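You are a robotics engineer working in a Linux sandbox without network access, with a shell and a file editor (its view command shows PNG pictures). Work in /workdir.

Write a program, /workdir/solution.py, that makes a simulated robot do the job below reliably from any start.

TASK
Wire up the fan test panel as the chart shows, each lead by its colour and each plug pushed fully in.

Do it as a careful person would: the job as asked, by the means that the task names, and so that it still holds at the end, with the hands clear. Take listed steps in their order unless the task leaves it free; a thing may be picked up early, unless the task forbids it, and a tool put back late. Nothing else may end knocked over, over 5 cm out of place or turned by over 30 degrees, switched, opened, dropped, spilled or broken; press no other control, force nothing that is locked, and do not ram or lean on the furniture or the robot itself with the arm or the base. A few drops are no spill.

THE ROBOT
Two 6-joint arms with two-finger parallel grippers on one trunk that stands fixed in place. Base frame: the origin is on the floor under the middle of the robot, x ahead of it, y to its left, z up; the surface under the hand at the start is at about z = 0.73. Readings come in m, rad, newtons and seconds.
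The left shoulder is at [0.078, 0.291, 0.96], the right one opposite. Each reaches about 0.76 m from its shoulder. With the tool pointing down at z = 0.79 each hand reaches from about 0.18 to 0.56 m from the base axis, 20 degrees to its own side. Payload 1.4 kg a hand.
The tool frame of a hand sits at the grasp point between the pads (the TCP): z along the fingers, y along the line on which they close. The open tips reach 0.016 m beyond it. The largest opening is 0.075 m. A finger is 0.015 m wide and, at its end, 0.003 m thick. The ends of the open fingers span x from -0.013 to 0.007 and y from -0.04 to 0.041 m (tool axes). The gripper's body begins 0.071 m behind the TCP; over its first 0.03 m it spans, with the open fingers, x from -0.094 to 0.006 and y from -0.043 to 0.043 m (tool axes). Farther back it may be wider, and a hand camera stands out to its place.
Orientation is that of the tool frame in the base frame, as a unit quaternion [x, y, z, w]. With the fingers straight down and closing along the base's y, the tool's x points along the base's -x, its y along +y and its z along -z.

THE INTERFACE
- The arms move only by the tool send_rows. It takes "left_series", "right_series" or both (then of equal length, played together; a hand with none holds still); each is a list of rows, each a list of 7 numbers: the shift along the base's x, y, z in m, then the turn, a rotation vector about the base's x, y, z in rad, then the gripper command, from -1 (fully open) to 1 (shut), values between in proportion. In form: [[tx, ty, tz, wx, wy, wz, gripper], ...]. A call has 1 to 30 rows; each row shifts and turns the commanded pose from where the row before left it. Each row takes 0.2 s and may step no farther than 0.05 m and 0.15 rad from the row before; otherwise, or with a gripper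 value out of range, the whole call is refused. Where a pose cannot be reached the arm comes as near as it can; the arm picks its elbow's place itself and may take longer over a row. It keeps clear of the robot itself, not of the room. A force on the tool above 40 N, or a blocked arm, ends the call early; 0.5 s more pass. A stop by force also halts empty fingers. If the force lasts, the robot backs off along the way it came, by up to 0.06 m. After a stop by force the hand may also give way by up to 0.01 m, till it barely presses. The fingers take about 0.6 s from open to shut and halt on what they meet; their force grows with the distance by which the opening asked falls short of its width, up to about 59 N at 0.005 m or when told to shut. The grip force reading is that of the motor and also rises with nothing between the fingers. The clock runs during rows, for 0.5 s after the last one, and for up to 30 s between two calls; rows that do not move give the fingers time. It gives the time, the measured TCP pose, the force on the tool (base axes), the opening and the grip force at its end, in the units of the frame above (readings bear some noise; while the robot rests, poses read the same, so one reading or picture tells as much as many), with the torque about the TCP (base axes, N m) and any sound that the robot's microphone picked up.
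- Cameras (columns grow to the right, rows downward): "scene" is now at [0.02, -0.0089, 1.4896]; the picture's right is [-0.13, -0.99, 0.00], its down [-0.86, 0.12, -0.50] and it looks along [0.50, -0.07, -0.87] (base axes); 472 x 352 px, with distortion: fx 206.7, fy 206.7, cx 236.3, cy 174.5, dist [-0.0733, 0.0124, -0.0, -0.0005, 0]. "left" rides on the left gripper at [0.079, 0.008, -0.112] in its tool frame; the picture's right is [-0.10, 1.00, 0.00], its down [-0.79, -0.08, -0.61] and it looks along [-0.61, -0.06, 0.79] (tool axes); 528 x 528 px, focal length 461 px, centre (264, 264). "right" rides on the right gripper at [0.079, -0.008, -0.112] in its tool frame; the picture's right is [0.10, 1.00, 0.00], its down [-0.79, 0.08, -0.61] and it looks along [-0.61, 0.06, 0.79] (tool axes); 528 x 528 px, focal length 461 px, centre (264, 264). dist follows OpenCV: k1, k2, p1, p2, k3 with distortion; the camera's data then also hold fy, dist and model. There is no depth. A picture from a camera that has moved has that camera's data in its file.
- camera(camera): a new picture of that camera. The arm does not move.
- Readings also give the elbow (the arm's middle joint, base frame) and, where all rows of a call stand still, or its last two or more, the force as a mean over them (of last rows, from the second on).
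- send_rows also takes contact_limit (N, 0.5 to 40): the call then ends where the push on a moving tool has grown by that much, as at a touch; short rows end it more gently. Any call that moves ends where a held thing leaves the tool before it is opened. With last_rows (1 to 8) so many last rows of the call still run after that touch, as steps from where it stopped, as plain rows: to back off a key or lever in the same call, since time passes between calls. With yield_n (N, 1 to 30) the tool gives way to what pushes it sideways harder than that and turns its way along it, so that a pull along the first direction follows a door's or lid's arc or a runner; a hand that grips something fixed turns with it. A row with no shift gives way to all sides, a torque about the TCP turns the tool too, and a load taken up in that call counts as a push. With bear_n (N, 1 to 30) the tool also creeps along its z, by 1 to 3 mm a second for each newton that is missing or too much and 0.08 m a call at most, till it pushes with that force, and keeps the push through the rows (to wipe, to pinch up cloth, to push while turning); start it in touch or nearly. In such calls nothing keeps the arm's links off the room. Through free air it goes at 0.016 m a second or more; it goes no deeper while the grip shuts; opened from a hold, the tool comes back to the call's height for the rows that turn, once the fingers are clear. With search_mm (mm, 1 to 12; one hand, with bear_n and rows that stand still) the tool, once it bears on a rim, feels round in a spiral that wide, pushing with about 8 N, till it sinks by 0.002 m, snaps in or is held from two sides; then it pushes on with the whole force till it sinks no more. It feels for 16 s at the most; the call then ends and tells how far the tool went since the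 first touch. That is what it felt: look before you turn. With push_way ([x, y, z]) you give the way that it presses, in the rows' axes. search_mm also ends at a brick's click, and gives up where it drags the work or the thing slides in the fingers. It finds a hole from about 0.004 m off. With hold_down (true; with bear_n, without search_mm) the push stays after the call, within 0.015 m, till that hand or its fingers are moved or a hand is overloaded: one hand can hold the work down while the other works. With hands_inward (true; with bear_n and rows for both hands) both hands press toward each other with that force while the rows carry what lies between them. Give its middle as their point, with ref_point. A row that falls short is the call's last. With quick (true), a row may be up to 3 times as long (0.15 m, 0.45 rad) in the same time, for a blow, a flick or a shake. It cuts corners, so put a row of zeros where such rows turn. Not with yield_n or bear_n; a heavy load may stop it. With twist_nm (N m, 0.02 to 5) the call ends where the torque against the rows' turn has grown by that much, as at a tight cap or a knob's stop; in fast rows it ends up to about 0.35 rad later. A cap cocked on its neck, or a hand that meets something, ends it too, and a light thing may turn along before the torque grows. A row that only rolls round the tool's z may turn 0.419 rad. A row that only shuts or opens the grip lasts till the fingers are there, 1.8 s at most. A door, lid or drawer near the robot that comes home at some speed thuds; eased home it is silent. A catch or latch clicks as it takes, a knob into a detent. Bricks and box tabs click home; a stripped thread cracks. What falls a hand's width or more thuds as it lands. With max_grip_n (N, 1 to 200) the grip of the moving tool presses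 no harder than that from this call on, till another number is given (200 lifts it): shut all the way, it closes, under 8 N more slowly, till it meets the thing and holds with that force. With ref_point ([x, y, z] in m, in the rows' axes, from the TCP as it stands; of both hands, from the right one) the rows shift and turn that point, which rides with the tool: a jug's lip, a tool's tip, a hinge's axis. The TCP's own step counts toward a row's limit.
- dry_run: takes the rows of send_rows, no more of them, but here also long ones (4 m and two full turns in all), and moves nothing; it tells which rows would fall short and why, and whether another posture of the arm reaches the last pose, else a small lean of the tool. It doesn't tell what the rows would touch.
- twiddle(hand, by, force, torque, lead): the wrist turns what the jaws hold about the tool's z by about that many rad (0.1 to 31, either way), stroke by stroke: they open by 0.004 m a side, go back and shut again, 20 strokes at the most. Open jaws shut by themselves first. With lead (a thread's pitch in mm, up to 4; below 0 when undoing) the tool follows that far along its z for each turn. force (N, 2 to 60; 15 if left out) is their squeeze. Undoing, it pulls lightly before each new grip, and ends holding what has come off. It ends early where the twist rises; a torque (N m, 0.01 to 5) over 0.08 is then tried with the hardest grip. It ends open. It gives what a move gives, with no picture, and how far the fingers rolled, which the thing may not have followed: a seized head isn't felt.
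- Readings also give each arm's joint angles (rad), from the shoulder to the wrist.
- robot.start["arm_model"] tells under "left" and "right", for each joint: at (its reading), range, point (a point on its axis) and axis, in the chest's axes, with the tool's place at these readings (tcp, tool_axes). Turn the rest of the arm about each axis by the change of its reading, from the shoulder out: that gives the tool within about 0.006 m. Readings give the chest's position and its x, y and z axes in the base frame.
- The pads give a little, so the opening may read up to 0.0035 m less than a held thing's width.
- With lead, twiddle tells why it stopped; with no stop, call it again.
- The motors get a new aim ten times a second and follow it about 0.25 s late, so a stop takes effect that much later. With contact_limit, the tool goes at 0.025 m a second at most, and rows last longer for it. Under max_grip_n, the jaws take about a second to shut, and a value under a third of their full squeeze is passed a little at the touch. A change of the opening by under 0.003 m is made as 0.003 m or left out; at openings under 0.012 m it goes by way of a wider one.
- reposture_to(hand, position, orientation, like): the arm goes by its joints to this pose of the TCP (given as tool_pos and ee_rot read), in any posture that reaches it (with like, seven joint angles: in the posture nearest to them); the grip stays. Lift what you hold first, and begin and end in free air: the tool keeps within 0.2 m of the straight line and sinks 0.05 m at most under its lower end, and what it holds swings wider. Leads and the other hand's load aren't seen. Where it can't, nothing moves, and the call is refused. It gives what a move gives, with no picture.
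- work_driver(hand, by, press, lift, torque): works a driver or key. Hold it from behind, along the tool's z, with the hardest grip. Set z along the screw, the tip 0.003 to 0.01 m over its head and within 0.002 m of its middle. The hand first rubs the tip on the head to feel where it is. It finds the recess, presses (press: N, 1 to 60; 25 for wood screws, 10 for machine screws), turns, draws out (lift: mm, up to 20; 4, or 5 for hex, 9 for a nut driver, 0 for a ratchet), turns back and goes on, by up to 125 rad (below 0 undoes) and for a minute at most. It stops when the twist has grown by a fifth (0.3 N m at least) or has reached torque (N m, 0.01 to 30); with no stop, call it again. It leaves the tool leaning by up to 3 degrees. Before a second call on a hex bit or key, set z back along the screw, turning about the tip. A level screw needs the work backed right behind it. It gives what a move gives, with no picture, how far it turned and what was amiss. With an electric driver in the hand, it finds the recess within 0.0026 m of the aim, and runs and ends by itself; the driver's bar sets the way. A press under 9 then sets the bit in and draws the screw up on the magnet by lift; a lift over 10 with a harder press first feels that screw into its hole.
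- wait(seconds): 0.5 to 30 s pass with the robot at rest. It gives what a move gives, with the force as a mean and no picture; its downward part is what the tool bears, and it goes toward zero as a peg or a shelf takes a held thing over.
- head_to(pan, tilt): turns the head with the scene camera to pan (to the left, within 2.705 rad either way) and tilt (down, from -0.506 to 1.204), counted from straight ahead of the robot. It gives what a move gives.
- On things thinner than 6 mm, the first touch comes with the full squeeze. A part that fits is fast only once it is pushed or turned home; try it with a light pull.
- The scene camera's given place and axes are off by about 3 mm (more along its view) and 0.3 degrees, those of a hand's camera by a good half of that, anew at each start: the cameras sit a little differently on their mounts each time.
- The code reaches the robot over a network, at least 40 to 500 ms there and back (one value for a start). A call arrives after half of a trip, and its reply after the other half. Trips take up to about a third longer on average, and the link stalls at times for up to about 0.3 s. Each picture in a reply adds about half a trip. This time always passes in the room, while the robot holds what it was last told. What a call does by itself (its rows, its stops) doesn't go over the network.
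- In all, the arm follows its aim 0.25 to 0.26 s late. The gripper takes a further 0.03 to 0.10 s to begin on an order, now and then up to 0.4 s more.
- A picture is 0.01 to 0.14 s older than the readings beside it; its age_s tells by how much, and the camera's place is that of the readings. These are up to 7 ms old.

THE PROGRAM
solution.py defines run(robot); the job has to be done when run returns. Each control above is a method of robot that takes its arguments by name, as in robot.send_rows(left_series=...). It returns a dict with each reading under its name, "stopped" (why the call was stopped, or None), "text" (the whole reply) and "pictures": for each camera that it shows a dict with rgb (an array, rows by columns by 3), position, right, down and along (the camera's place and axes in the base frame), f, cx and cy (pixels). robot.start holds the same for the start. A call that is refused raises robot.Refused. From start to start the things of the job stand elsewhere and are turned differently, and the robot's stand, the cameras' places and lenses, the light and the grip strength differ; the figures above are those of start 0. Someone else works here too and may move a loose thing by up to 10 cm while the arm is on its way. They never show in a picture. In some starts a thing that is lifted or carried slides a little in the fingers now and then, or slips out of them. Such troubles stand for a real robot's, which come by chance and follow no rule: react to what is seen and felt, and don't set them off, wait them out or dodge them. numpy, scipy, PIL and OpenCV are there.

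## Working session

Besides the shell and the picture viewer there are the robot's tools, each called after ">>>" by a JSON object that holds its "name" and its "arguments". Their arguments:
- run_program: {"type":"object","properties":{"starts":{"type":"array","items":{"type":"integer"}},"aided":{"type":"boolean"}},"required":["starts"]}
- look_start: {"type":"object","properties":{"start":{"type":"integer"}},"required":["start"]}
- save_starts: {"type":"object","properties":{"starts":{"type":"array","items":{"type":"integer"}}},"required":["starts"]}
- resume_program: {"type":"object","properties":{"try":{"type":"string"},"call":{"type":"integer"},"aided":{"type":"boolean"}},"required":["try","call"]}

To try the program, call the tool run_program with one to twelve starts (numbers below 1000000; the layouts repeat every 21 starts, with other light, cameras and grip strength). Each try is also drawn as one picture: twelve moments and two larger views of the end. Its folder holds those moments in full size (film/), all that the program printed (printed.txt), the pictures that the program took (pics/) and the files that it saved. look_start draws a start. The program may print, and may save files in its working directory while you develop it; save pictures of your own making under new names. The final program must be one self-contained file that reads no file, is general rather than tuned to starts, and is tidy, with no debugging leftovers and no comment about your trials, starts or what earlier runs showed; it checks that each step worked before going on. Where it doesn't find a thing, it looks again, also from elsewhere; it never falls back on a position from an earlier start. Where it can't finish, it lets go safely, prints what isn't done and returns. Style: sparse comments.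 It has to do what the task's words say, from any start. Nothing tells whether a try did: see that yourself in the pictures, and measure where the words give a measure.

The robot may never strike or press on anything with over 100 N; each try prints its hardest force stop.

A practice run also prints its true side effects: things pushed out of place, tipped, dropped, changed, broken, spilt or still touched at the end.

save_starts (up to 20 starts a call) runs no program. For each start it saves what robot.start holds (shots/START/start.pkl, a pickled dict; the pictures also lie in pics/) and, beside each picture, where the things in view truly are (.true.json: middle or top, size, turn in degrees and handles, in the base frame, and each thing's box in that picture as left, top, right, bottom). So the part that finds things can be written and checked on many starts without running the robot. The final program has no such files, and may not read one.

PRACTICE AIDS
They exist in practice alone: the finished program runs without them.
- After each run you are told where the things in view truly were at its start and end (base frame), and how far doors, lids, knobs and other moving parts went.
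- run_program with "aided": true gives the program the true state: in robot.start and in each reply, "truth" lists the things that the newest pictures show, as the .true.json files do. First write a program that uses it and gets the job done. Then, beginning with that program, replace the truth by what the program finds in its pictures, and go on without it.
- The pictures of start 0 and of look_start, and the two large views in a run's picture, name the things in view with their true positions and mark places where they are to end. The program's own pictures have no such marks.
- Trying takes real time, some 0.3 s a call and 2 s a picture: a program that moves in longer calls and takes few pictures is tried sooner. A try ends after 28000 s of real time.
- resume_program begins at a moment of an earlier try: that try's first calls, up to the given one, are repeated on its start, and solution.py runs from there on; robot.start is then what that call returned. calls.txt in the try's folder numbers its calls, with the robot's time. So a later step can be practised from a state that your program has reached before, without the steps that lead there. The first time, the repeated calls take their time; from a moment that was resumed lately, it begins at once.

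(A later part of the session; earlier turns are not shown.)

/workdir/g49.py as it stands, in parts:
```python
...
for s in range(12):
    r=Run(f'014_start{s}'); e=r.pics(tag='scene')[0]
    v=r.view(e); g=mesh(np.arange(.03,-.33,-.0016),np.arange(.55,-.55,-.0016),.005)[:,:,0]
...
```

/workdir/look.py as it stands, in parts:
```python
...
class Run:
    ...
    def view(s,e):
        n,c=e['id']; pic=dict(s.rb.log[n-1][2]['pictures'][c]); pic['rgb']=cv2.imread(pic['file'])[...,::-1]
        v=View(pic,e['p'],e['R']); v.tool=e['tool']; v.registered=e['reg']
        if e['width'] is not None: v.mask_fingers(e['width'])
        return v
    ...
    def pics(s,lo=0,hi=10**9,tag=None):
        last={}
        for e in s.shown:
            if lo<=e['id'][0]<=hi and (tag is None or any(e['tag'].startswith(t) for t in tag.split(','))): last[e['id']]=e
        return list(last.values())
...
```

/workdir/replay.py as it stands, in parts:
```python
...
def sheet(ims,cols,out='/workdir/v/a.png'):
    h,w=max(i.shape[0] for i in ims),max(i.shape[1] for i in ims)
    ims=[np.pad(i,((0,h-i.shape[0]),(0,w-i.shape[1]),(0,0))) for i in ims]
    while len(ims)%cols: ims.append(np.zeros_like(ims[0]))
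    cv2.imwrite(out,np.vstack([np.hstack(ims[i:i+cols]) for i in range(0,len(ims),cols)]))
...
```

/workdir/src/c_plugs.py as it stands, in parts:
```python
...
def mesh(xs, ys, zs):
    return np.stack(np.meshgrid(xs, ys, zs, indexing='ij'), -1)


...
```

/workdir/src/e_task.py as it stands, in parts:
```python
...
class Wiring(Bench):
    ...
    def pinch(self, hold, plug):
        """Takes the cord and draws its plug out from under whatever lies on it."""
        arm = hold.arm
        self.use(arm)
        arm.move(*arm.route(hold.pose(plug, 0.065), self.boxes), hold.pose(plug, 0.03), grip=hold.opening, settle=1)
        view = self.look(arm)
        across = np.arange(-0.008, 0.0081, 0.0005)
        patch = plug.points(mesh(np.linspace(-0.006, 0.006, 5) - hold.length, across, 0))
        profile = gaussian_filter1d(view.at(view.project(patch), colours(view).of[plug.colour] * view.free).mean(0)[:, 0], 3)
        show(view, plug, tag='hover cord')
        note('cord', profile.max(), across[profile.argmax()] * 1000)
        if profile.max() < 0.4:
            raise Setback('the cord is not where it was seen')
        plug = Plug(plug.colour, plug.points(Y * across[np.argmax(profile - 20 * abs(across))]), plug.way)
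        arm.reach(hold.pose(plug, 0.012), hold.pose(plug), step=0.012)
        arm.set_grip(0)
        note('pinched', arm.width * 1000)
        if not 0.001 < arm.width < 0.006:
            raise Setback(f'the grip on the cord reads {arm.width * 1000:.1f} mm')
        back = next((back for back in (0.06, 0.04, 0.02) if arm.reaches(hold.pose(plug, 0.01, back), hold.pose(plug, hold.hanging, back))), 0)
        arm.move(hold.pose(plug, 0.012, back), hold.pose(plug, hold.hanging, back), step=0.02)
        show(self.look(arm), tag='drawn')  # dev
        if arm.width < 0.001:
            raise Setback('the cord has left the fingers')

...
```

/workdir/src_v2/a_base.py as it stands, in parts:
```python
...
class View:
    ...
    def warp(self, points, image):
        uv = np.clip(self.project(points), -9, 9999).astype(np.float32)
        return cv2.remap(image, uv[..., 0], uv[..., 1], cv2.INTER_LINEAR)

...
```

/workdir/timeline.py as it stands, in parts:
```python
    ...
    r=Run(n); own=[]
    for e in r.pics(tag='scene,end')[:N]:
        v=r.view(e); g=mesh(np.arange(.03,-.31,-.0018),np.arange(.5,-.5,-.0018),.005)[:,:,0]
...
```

View /workdir/v/a.png

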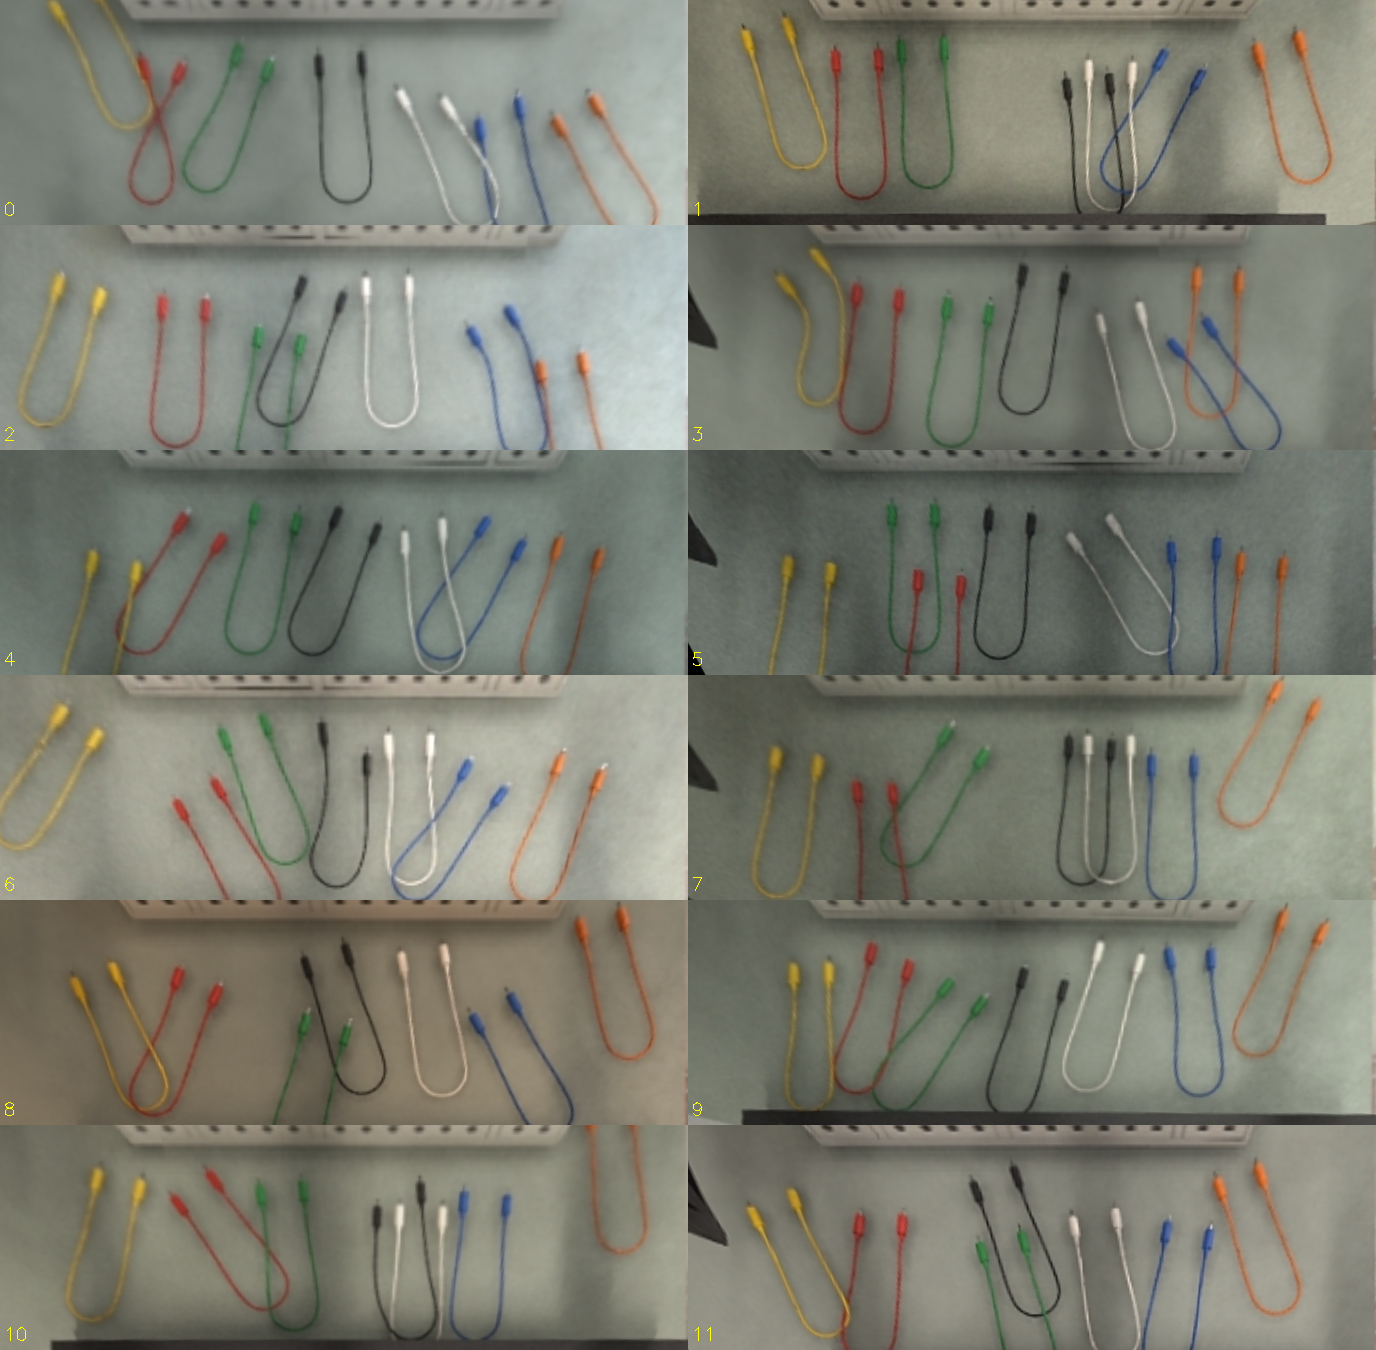

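```bash
cd /workdir && python3 summ.py 40 008_start0 008_start2 008_start3 008_start4 008_start5 008_start10 2>&1 | cut -c1-1500; ls runs | head -40 | tr '\n' ' '
```

```text
008_start0  #15 red[-74, 258] t t s s =>IN|#42 red[-68, 330] t s s s =>L|#67 green[-69, 119]|#83 green[-73, -129] t s s s s s =>HIGH|#112 green[-47, 176] t s s =>3|#135 white[-117, -86] t t t !white stopped in front of the socket|#175 white[-88, -56] t t t s s s s s s =>LOW(no snap)|#229 white[-70, -171] !white the plug is not where it was seen|#242 white[-206, -127] !white no hand gets at the plug !white no free way for the hand !black no free way for the hand !black no free way for the hand !black no free way for the hand !black no free way for the hand !black no free way for the hand !blue no free way for the hand !blue no free way for the hand !blue no free way for the hand !blue no free way for the hand !blue no free way for the hand !orange no free way for the hand !orange no free way for the hand !orange no free way for the hand !orange no free way for the hand !orange no free way for the hand|#254 yellow[57, 407] !yellow no hand gets at the plug|#256 yellow[57, 407] !yellow no hand gets at the plug|#258 yellow[57, 407] !yellow no hand gets at the plug|#260 yellow[57, 407] !yellow no hand gets at the plug|#262 yellow[57, 407] !yellow no hand gets at the plug 15
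008_start2  #15 red[-93, 220] t s s =>IN|#34 red[-86, 290] t s s =>L|#55 green[-146, 67] t s s =>HIGH|#79 green[-168, 141] t t s s s s s =>3|#108 white[-57, -32] t s s =>LOW|#158 white[-74, -6] !white no hand gets at the plug|#160 white[-49, -101] !white the plug is not where it was seen|#170 white[-32, 90] !white no hand gets at the plug|#176 white[-31, 89] !white no hand gets at the plug|#179 black[-36, 68] !black the plug is not where it was seen|#192 black[-88, 39] !black the plug is not where it was seen|#205 black[-39, 8] t s s =>RUN|#253 black[2, 342] !black no hand gets at the plug|#262 black[26, -563] !black the plug is not where it was seen|#268 blue[-133, -198] t s s =>COM|#290 blue[-98, -270]|#316 blue[-161, 58] !blue the plug is not where it was seen|#325 blue[-171, 180] !blue the grip reads 0.0 mm|#338 blue[-171, 180] !blue the grip reads 0.0 mm|#351 blue[-171, 180] !blue the grip reads 0.0 mm|#364 orange[-188, -312] !orange the grip reads 0.0 mm|#373 orange[-188, -312] !orange the grip reads 0.0 mm|#382 orange[-188, -312] !orange the grip reads 0.0 mm|#391 orange[-188, -312] !orange the grip reads 0.0 mm|#400 orange[-188, -312] !orange the grip reads 0.0 mm|#411 yellow[-57, 448] !yellow the grip reads 0.0 mm|#420 yellow[-86, 458] !yellow no hand gets at the plug|#422 yellow[-77, 384] !yellow the grip reads 0.0 mm|#431 yellow[-78, 384] !yellow the grip reads 0.0 mm|#440 yellow[-78, 384] !yellow the grip reads 0.0 mm 31
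008_start3  #15 red[-69, 281] t t t t t t t s s =>L|#78 red[-77, 214] t t s s s s =>IN|#117 green[-100, 69] t s s =>HIGH|#139 green[-108, 134] t s s =>3|#165 white[-117, -104] t t t s s s s =>LOW|#201 white[-95, -178] t t t t t t !white the pin did not find the socket !in recovery a pose is out of reach|#291 white[-58, 135] t s s s s s s =>1(no snap)|#321 black[25, 350] !black no hand gets at the plug|#323 black[-23, 16] !black the plug is not where it was seen|#330 black[-22, 16] !black the plug is not where it was seen|#339 black[-22, 16] !black the grip reads 0.0 mm|#352 black[-23, 18] !black the grip reads 0.0 mm|#366 blue[-155, -218] !blue the grip reads 0.0 mm|#375 blue[-152, -223] !blue the grip reads 1.4 mm|#384 blue[-165, -208] !blue the grip reads 1.4 mm|#393 blue[-191, -179] !blue the grip reads 0.0 mm|#406 blue[-192, -179] !blue the grip reads 0.0 mm|#421 orange[-58, -194] !orange the grip reads 0.0 mm|#430 orange[-60, -191] !orange the grip reads 0.0 mm|#439 orange[-60, -189] !orange the grip reads 0.0 mm|#448 orange[-61, -186] !orange the grip reads 0.0 mm|#457 orange[-62, -186] !orange the grip reads 0.0 mm|#468 yellow[-18, 353] !yellow no hand gets at the plug|#471 yellow[-204, 292] !yellow no hand gets at the plug|#476 yellow[-173, 293] !yellow stopped in row 5 (left hand): the force o|#480 yellow[-60, 400] t s s s s =>2|#508 yellow[-178, 287] t t s s =>MID 28
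008_start4  #15 red[-75, 252] t s s =>L|#39 red[-107, 191] t s s =>IN|#61 green[-75, 74] t s s =>HIGH|#86 green[-58, 147] t s s =>3|#110 white[-104, -94] t t s s s s s s =>LOW(no snap)|#152 white[-76, -166] t t t t t t t !white the pin did not find the socket|#240 white[-103, 163] t s s =>1|#267 black[-64, 8] t s s s s s s =>RUN|#296 black[-210, -65] !black the plug is not where it was seen|#306 black[-51, -85] !black the grip reads 0.0 mm|#315 black[-43, -92] !black the grip reads 0.0 mm|#324 black[-42, -93] !black the grip reads 0.0 mm|#334 blue[-80, -229] t s s =>COM|#353 blue[-120, -288] t s s =>N|#378 orange[-111, -344] t s s =>AUX|#400 orange[-133, -416] t t s s =>A|#433 yellow[-153, 328] t t s s s s s s =>2|#472 yellow[-139, 406] t s s =>MID 19
008_start5  #15 red[-164, 180] t s s =>L|#40 red[-176, 106] t s s s s s s =>IN(no snap)|#67 green[-48, 153] t s s =>3|#90 green[-44, 223] t s s =>HIGH|#116 white[-106, -60] t t t t t t s s =>1|#170 white[-72, -134] !white the grip reads 0.0 mm|#183 white[-85, -134] t s s s s s s =>LOW(no snap)|#217 black[-73, 0] !black the grip reads 0.0 mm|#226 black[-66, 68] !black stopped in front of the socket|#241 black[-64, 20] !black the plug is not where it was seen|#256 black[-71, -8] !black the plug is not where it was seen|#261 black[-63, 20] !black the plug is not where it was seen|#267 blue[-117, -221] !blue the grip reads 0.0 mm|#276 blue[-116, -221] !blue the grip reads 0.0 mm|#285 blue[-117, -221] !blue the grip reads 0.0 mm|#294 blue[-116, -221] !blue the grip reads 0.0 mm|#303 blue[-116, -221] !blue the grip reads 0.0 mm|#314 orange[-138, -334] t s s s s s =>AUX|#343 orange[-146, -409] t s s =>A|#366 yellow[-157, 318] !yellow the grip reads 0.0 mm|#375 yellow[-157, 323] !yellow the grip reads 0.0 mm|#384 yellow[-156, 327]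 !yellow the grip reads 0.0 mm|#393 yellow[-155, 331] !yellow the grip reads 0.0 mm|#402 yellow[-155, 336] !yellow the grip reads 0.0 mm 25
008_start10  #15 red[-86, 271] t s s =>L|#40 red[-41, 210] t t t s s s =>IN|#74 green[-60, 68] t s s =>HIGH|#99 green[-70, 141] t s s =>3|#121 white[-100, -87] t t s s s =>LOW|#156 white[-102, -154] t s s =>1|#184 black[6, -190] !black no hand gets at the plug|#186 black[-84, -99] !black the plug is not where it was seen|#191 black[-90, -41] t t t t t t t !black the pin did not find the socket|#277 black[-88, -177] !black the plug is not where it was seen|#290 black[-180, -192] !black the plug is not where it was seen|#300 blue[-79, -216] t s s =>COM|#325 blue[-85, -262] t s s s =>N|#352 orange[56, -388] t t s s =>A|#385 orange[61, -461] t s s =>AUX|#412 yellow[-61, 323] t t s s =>2|#443 yellow[-55, 388] t s s s =>MID 18
002_start1 003_start0 004_start0 004_start10 004_start2 005_start10 005_start2 006_start0 006_start10 006_start2 007_start10 007_start2 008_start0 008_start10 008_start2 008_start3 008_start4 008_start5 009_start0 010_start2 010_start4 011_start2 011_start4 012_start4 013_start2 013_start4 014_start0 014_start1 014_start10 014_start11 014_start2 014_start3 014_start4 014_start5 014_start6 014_start7 014_start8 014_start9 
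```

```bash
cd /workdir && python3 summ.py 30 $(for s in 0 1 2 3 4 5 6 7 8 9 10 11; do echo 014_start$s; done) 2>&1 | sed -e 's/the plug is not where it was seen/notseen/g; s/no hand gets at the plug/nohand/g; s/the grip on the cord reads/cordgrip/g; s/the grip reads/grip/g; s/#[0-9]* //g; s/, /,/g' | cut -c1-1300
```

```text
014_start0 green red white blue black orange yellow ::  black[-60,42] aside[-170,-180]|black[-92,-34] aside[-90,-220]|white[-117,-86] aside[-70,-280]|green[-69,118] move[-90,0]|green[-87,-4] t s =>HIGH|green[-52,174] t s =>3|red[-74,258] t s =>IN|red[-70,328]C moveC[-170,280]|red[-212,322] t s =>L|white[-119,-163] t s =>LOW|white[-94,-265] move[-110,-40]|white[-102,-47] t s =>1|blue[-163,-226]C !grip 16.0 mm|blue[-161,-224]C !grip 15.6 mm|blue[-161,-223] !grip 15.6 mm|blue[-159,-222] !grip 15.2 mm|blue[-164,-252]C moveC[-70,-140]|blue[-65,-147] t t s =>COM !no loose blue plug was found|blue[-165,-216] !grip 16.0 mm|blue[-167,-212] !grip 15.8 mm|blue[-173,-209]C !grip 15.4 mm|black[-131,-179] !notseen|black[-131,-179] !notseen|black[-131,-179]C moveC[-70,40]|black[-86,52] t s =>RUN|black[-101,-120] !nohand|black[-64,-131]C moveC[-70,-240]|black[-95,-295] !notseen|black[-95,-295] !notseen 59
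014_start1 white yellow green red blue black orange ::  black[-98,-52] aside[-130,-300]|green[-34,142] aside[-110,280]|white[-68,-87] t s =>LOW|white[-70,-160]C moveC[-90,0]|white[-60,41] !notseen|white[-60,42] !notseen|white[-60,42]C !the cord is not where it was seen|white[-60,41]C !the cord is not where it was seen !no loose white plug was found|white[-60,41] !notseen|white[-60,41] !notseen|white[-60,41]C !the cord is not where it was seen|yellow[-4,396] t s =>2|yellow[-34,454] t t t slid t !a pose is out of reach|yellow[-104,-87] slid t s =>MID|black[-53,-150] aside[-90,-300]|green[-54,210] t s =>3|green[-123,284] t s =>HIGH|red[-52,249] t s =>IN|red[-53,316] t s =>L|blue[-55,-221] t s =>COM|blue[-75,-282] move[-110,120]|blue[-121,135] t s s s s s =>N(no snap)|black[-171,-126] move[-110,-160]|black[-122,-172] t =>RUN|black[-213,-154] move[-110,-140]|black[-133,-176] t s s =>B|orange[-43,-354] t s =>AUX|orange[-27,-427] !the pin cannot be aimed|orange[-86,-272] t s =>A 49
014_start2 red white yellow green blue black orange ::  red[-93,220] t s =>IN|red[-86,290] t =>L|black[-79,1] aside[-70,-200]|black[-53,73] aside[-170,-180]|green[-138,141] aside[-110,240]|green[-159,-30] aside[-70,-220]|white[-25,-131] t s s s =>LOW|white[-11,-151] !cordgrip 0.0 mm|white[-11,-150] !stopped in row 3 (right hand): the force on the|white[-11,-150]C !cordgrip 0.0 mm|white[-12,-149]C !cordgrip 0.0 mm !no loose white plug was found|white[-13,-147] !cordgrip 0.0 mm|white[-14,-146] !cordgrip 0.0 mm|white[-15,-144]C !cordgrip 0.0 mm|white[-20,-139]C !cordgrip 0.0 mm|yellow[-79,385] t s =>2|yellow[-68,445] t s =>MID|green[-154,209] move[-110,120]|green[-112,142] t s =>3|green[-84,-230]C moveC[-70,-140]|green[-89,-129] t s s s s s =>HIGH(no snap)|blue[-139,-186] t s =>COM|blue[-96,-267] move[-130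,80]|blue[-130,21]C moveC[-130,100]|blue[-120,103] t s =>N|orange[-187,-311] aside[-110,-360]|black[-182,-207] t s s =>B|black[-85,-188] slid t slid !the plug has turned in the fingers|black[-78,-237] t t t t t slid t !the pin did not find the socket 60
014_start3 green red yellow white blue orange black ::  black[-37,15] aside[-110,-320]|black[-151,-103]C asideC[-90,-220]|black[-39,-121] aside[-170,-340]|white[-117,-104] aside[-70,-220]|green[-100,69] t =>HIGH|green[-92,144] t s =>3|red[-69,281] t =>L|red[-77,214] t s =>IN|yellow[-15,353] !no place to put the plug down|yellow[-15,353] !stopped in row 9 (left hand): the force on the t|yellow[-16,335] !no place to put the plug down|yellow[-16,335] !no place to put the plug down|yellow[-16,335]C !no place to put the plug down|yellow[-16,335]C !stopped in row 11 (left hand): the force on the|yellow[-26,383] move[-90,240]|yellow[-89,240] t s =>2|yellow[-59,407] t s =>MID|white[-101,-165] t s =>LOW|white[-93,-212] !notseen|white[-93,-213] !notseen|white[-93,-212]C moveC[-150,-140]|white[-169,-183] !notseen|white[-170,-184] !notseen|white[-169,-182]C !the cord is not where it was seen|white[-169,-182]C moveC[-170,60]|white[-97,28]C moveC[-110,100]|white[-111,104] t s =>1|blue[-156,-218] t s =>COM|blue[-116,-297] t s =>N 38
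014_start4 green yellow red white blue orange black ::  black[-65,8] aside[-150,-220]|black[-95,-45] aside[-70,-380]|white[-104,-94] aside[-150,-220]|green[-74,74] t s =>HIGH|green[-60,147] t s =>3|yellow[-153,329]C moveC[-170,180]|yellow[-166,172]C moveC[-130,120]|yellow[-129,121] t s s =>2|yellow[-143,396] t t t t t t =>MID|red[-71,227] t s =>L|red[-93,166] t s s =>IN|white[-101,-154] t s =>LOW|white[-151,-221]C moveC[-150,80]|white[-153,117] t s =>1|blue[-83,-228] t s =>COM|blue[-127,-297] t s =>N|black[-177,-234] aside[-170,-440]|orange[-112,-345] t s =>AUX|orange[-132,-416] t s =>A|black[-148,-294] t t t t t t !the pin did not find the socket|black[-137,-259]C moveC[-110,-300]|black[-113,-307] t slid t s s =>B|black[-103,-208] t s s s s =>RUN 24
014_start5 red blue black white orange green yellow ::  yellow[-157,321] aside[-90,360]|green[-61,223] aside[-70,420]|red[-160,206]C moveC[-130,260]|red[-124,266] t s =>L|red[-172,93] t s =>IN|green[-65,150] aside[-170,440]|black[-66,68] aside[-70,-180]|black[-79,8] aside[-170,-160]|blue[-116,-221] t s =>COM|blue[-112,-300] t s =>N|orange[-138,-334] aside[-90,-380]|black[-141,-201]C moveC[-130,-260]|black[-123,-259] t s =>B|black[-159,-149]C moveC[-130,-220]|black[-125,-202]C moveC[-150,-160]|black[-161,-108]C moveC[-90,-140]|black[-98,-122] t t t t t s s =>RUN|white[-120,-74] t s =>LOW|white[-52,-176] t s =>1|orange[-95,-381] t s =>AUX|orange[-140,-414] t s =>A|green[-114,416] t s =>3|green[-189,416]C moveC[-150,120]|green[-112,130]C moveC[-130,0]|green[-121,16] t s =>HIGH|yellow[-129,371]C moveC[-110,240]|yellow[-103,239] t s =>2|yellow[-109,347] t s =>MID 29
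014_start6 white green red yellow blue black orange ::  black[-48,34] aside[-70,-240]|black[-91,-49]C asideC[-90,-280]|green[-35,129] aside[-110,240]|white[-62,-156] t s =>LOW|white[-70,-273] !grip 0.0 mm|white[-70,-274]C moveC[-110,-20]|white[-105,-3] slid !the pin cannot be aimed|white[-111,172] t s =>1|green[-61,197] t s =>3|green[-151,251] !the pin cannot be aimed|green[-90,-127] t t =>HIGH|red[-171,264] t s =>L|red[-126,181] t s =>IN|yellow[-64,386] t s =>2|yellow[-38,440] t =>MID|blue[-120,-215] t s =>COM|blue[-168,-266] t s =>N|black[-173,-91]C moveC[-150,-140]|black[-190,-103] !notseen|black[-190,-104] !notseen|black[-191,-104]C moveC[-150,-140]|black[-174,-87] !notseen|black[-174,-86]C moveC[-130,-140]|black[-162,-104] !notseen|black[-162,-104] !notseen|black[-162,-104]C moveC[-130,-140]|black[-161,-104]C moveC[-130,-140]|orange[-101,-346] t s =>AUX|orange[-129,-411] t t s =>A 50
014_start7 red green white blue black orange yellow ::  red[-146,227]C moveC[-90,220]|red[-84,224] t s =>IN|red[-128,303] t s =>L|black[-71,-58] aside[-170,-220]|black[-91,-119] aside[-130,-220]|white[-70,-88] !notseen|white[-70,-88] !notseen|white[-70,-88]C asideC[-110,-220]|green[-91,75] t s =>HIGH|green[-54,143] t s =>3|white[-71,-154] t s =>LOW|white[-105,-250] !notseen|white[-105,-250] !notseen|white[-104,-251]C moveC[-110,-140]|white[-113,-137] !notseen|white[-113,-137] !notseen|white[-113,-137]C moveC[-110,0]|white[-107,-8] t s =>1|blue[-109,-156] t s =>COM|blue[-104,-276] t s =>N|black[-163,-151] move[-130,-220]|black[-162,-176] move[-130,-240]|black[-132,-191] t s =>B|black[-244,-85] t s s =>RUN|orange[17,-396] t s =>A|orange[-19,-451] t s =>AUX|yellow[-104,346] t s =>2|yellow[-95,417] t s =>MID 29
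014_start8 red green white blue black yellow orange ::  red[-82,262] t s =>L|red[-108,200] t s =>IN|black[-65,65] aside[-90,-200]|black[-60,-3] aside[-170,-180]|white[-58,-90] aside[-70,-220]|green[-151,-32] t =>HIGH|green[-156,73] t s =>3|white[-64,-225] slid t =>LOW|white[-46,-157] !notseen|white[-46,-156] !notseen|white[-46,-157]C moveC[-90,0]|white[-84,42] t t slid t =>1|blue[-172,-203] t t t t =>COM|blue[-122,-276] t =>N|black[-177,-134] move[-110,-160]|black[-135,-174] !notseen|black[-136,-174] !notseen|black[-136,-174]C moveC[-110,-220]|black[-162,-213] !notseen|black[-162,-213] !notseen|black[-163,-213]C moveC[-130,-160]|black[-291,60] moveC[-110,-40]|black[-132,-166]C moveC[-110,-200]|black[-148,-216] !notseen|yellow[-70,380] !stopped in row 3 (left hand): the force on the t|yellow[-71,381] t s =>2|yellow[-106,435] t t t s =>MID|orange[-7,-377] t s =>AUX|orange[6,-446] t s =>A 51
014_start9 green yellow red white blue orange black ::  black[-83,14] aside[-110,-120]|black[-101,-51] aside[-70,-320]|white[-41,-107] aside[-110,-260]|green[-129,77] t s =>HIGH|green[-18,136] t s =>3|yellow[-77,327] t s =>2|yellow[-82,390] t s =>MID|red[-75,248] t s =>L|red[-66,211] t =>IN|white[-58,-172] t s =>LOW|white[-141,-262]C moveC[-70,-160]|white[-74,-186] !notseen|white[-74,-186]C !the cord is not where it was seen|white[-74,-186]C moveC[-110,-120] !the arm fell short|white[-108,-132] !notseen|white[-108,-132] !notseen|white[-107,-133]C !the cord is not where it was seen|white[-108,-132]C !no place to put the plug down|blue[-51,-218] t s =>COM|blue[-45,-297] move[-110,80]|blue[-139,106]C !no place to put the plug down|blue[-139,107]C t s =>N|orange[14,-403] t s =>A|orange[-8,-463] t s =>AUX|black[-110,-295] t s =>B|black[-164,-27] t s =>RUN !no loose white plug was found|white[-106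,-129] !notseen|white[-106,-129] !notseen|white[-106,-128]C !no place to put the plug down 43
014_start10 green yellow red white blue orange black ::  black[-63,-120] aside[-130,-320]|black[-102,-49] aside[-70,-340]|white[-100,-87] aside[-130,-220]|green[-60,68] t s =>HIGH|green[-70,140] t s =>3|yellow[-65,323] t s =>2|yellow[-49,395] t s =>MID|red[-86,271] t =>L|red[-43,212] t s =>IN|white[-104,-154] t s =>LOW|white[-134,-216]C moveC[-90,-140]|white[-120,-175] !notseen|white[-120,-175]C !the cord is not where it was seen|white[-120,-175]C moveC[-90,-80]|white[-98,-140]C moveC[-70,20]|white[-48,20] t s s s s s =>1(no snap)|blue[-79,-191] t =>COM|blue[-86,-263] t s =>N|orange[54,-391] t s s =>A|orange[62,-459] t s =>AUX|black[-114,-325] slid t s =>RUN|black[-6,-241] !nohand|black[-6,-242] !no place to put the plug down|black[-6,-243]C !nohand|black[-6,-242]C !nohand|black[-55,-557] !the cord is not where it was seen|black[48,-562] !notseen !the arm fell short|black[63,-556] !nohand|black[64,-556] !nohand 65
014_start11 green red yellow white blue black orange ::  black[-46,85] aside[-90,-200]|black[-53,8] aside[-70,-280]|white[-106,-130] aside[-170,-240]|white[-118,-64] aside[-70,-240]|green[-156,-31] t s =>HIGH|green[-186,50] t s s =>3|red[-115,274] t s =>L|red[-115,206] t s =>IN|yellow[-67,394] t s =>2|yellow[-109,450] t s =>MID|white[-135,-233]C !cordgrip 0.0 mm|white[-144,-224]C moveC[-90,-140]|white[-84,-155] t s s s =>LOW|white[-130,-258] !notseen|white[-128,-257] !notseen|white[-128,-258]C moveC[-90,-140]|white[-104,-159]C moveC[-110,-120]|white[-111,-139] t s =>1|blue[-140,-195] t s =>COM|blue[-139,-291] t s =>N|orange[-56,-295] aside[-70,-420]|black[-191,-148] !notseen|black[-190,-148] !notseen|black[-191,-148]C moveC[-150,-200]|black[-198,-196] !notseen|black[-198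,-197] !notseen|black[-198,-197]C moveC[-130,-200]|black[-181,-197] !notseen|black[-182,-197] !notseen 42
```

```bash
cd /workdir && python3 - <<'E'
from look import *
ims=[]
for s in range(12):
    r=Run(f'014_start{s}'); e=r.pics(tag='scene,end')[-1]
    v=r.view(e); g=mesh(np.arange(.03,-.33,-.0016),np.arange(.55,-.55,-.0016),.005)[:,:,0]
    im=v.warp(g,v.rgb)[...,::-1].astype(np.uint8).copy(); cv2.putText(im,f"{s}",(3,215),0,.6,(0,255,255),1); ims.append(im)
sheet(ims,2)
E
```

```text
(no output)
```

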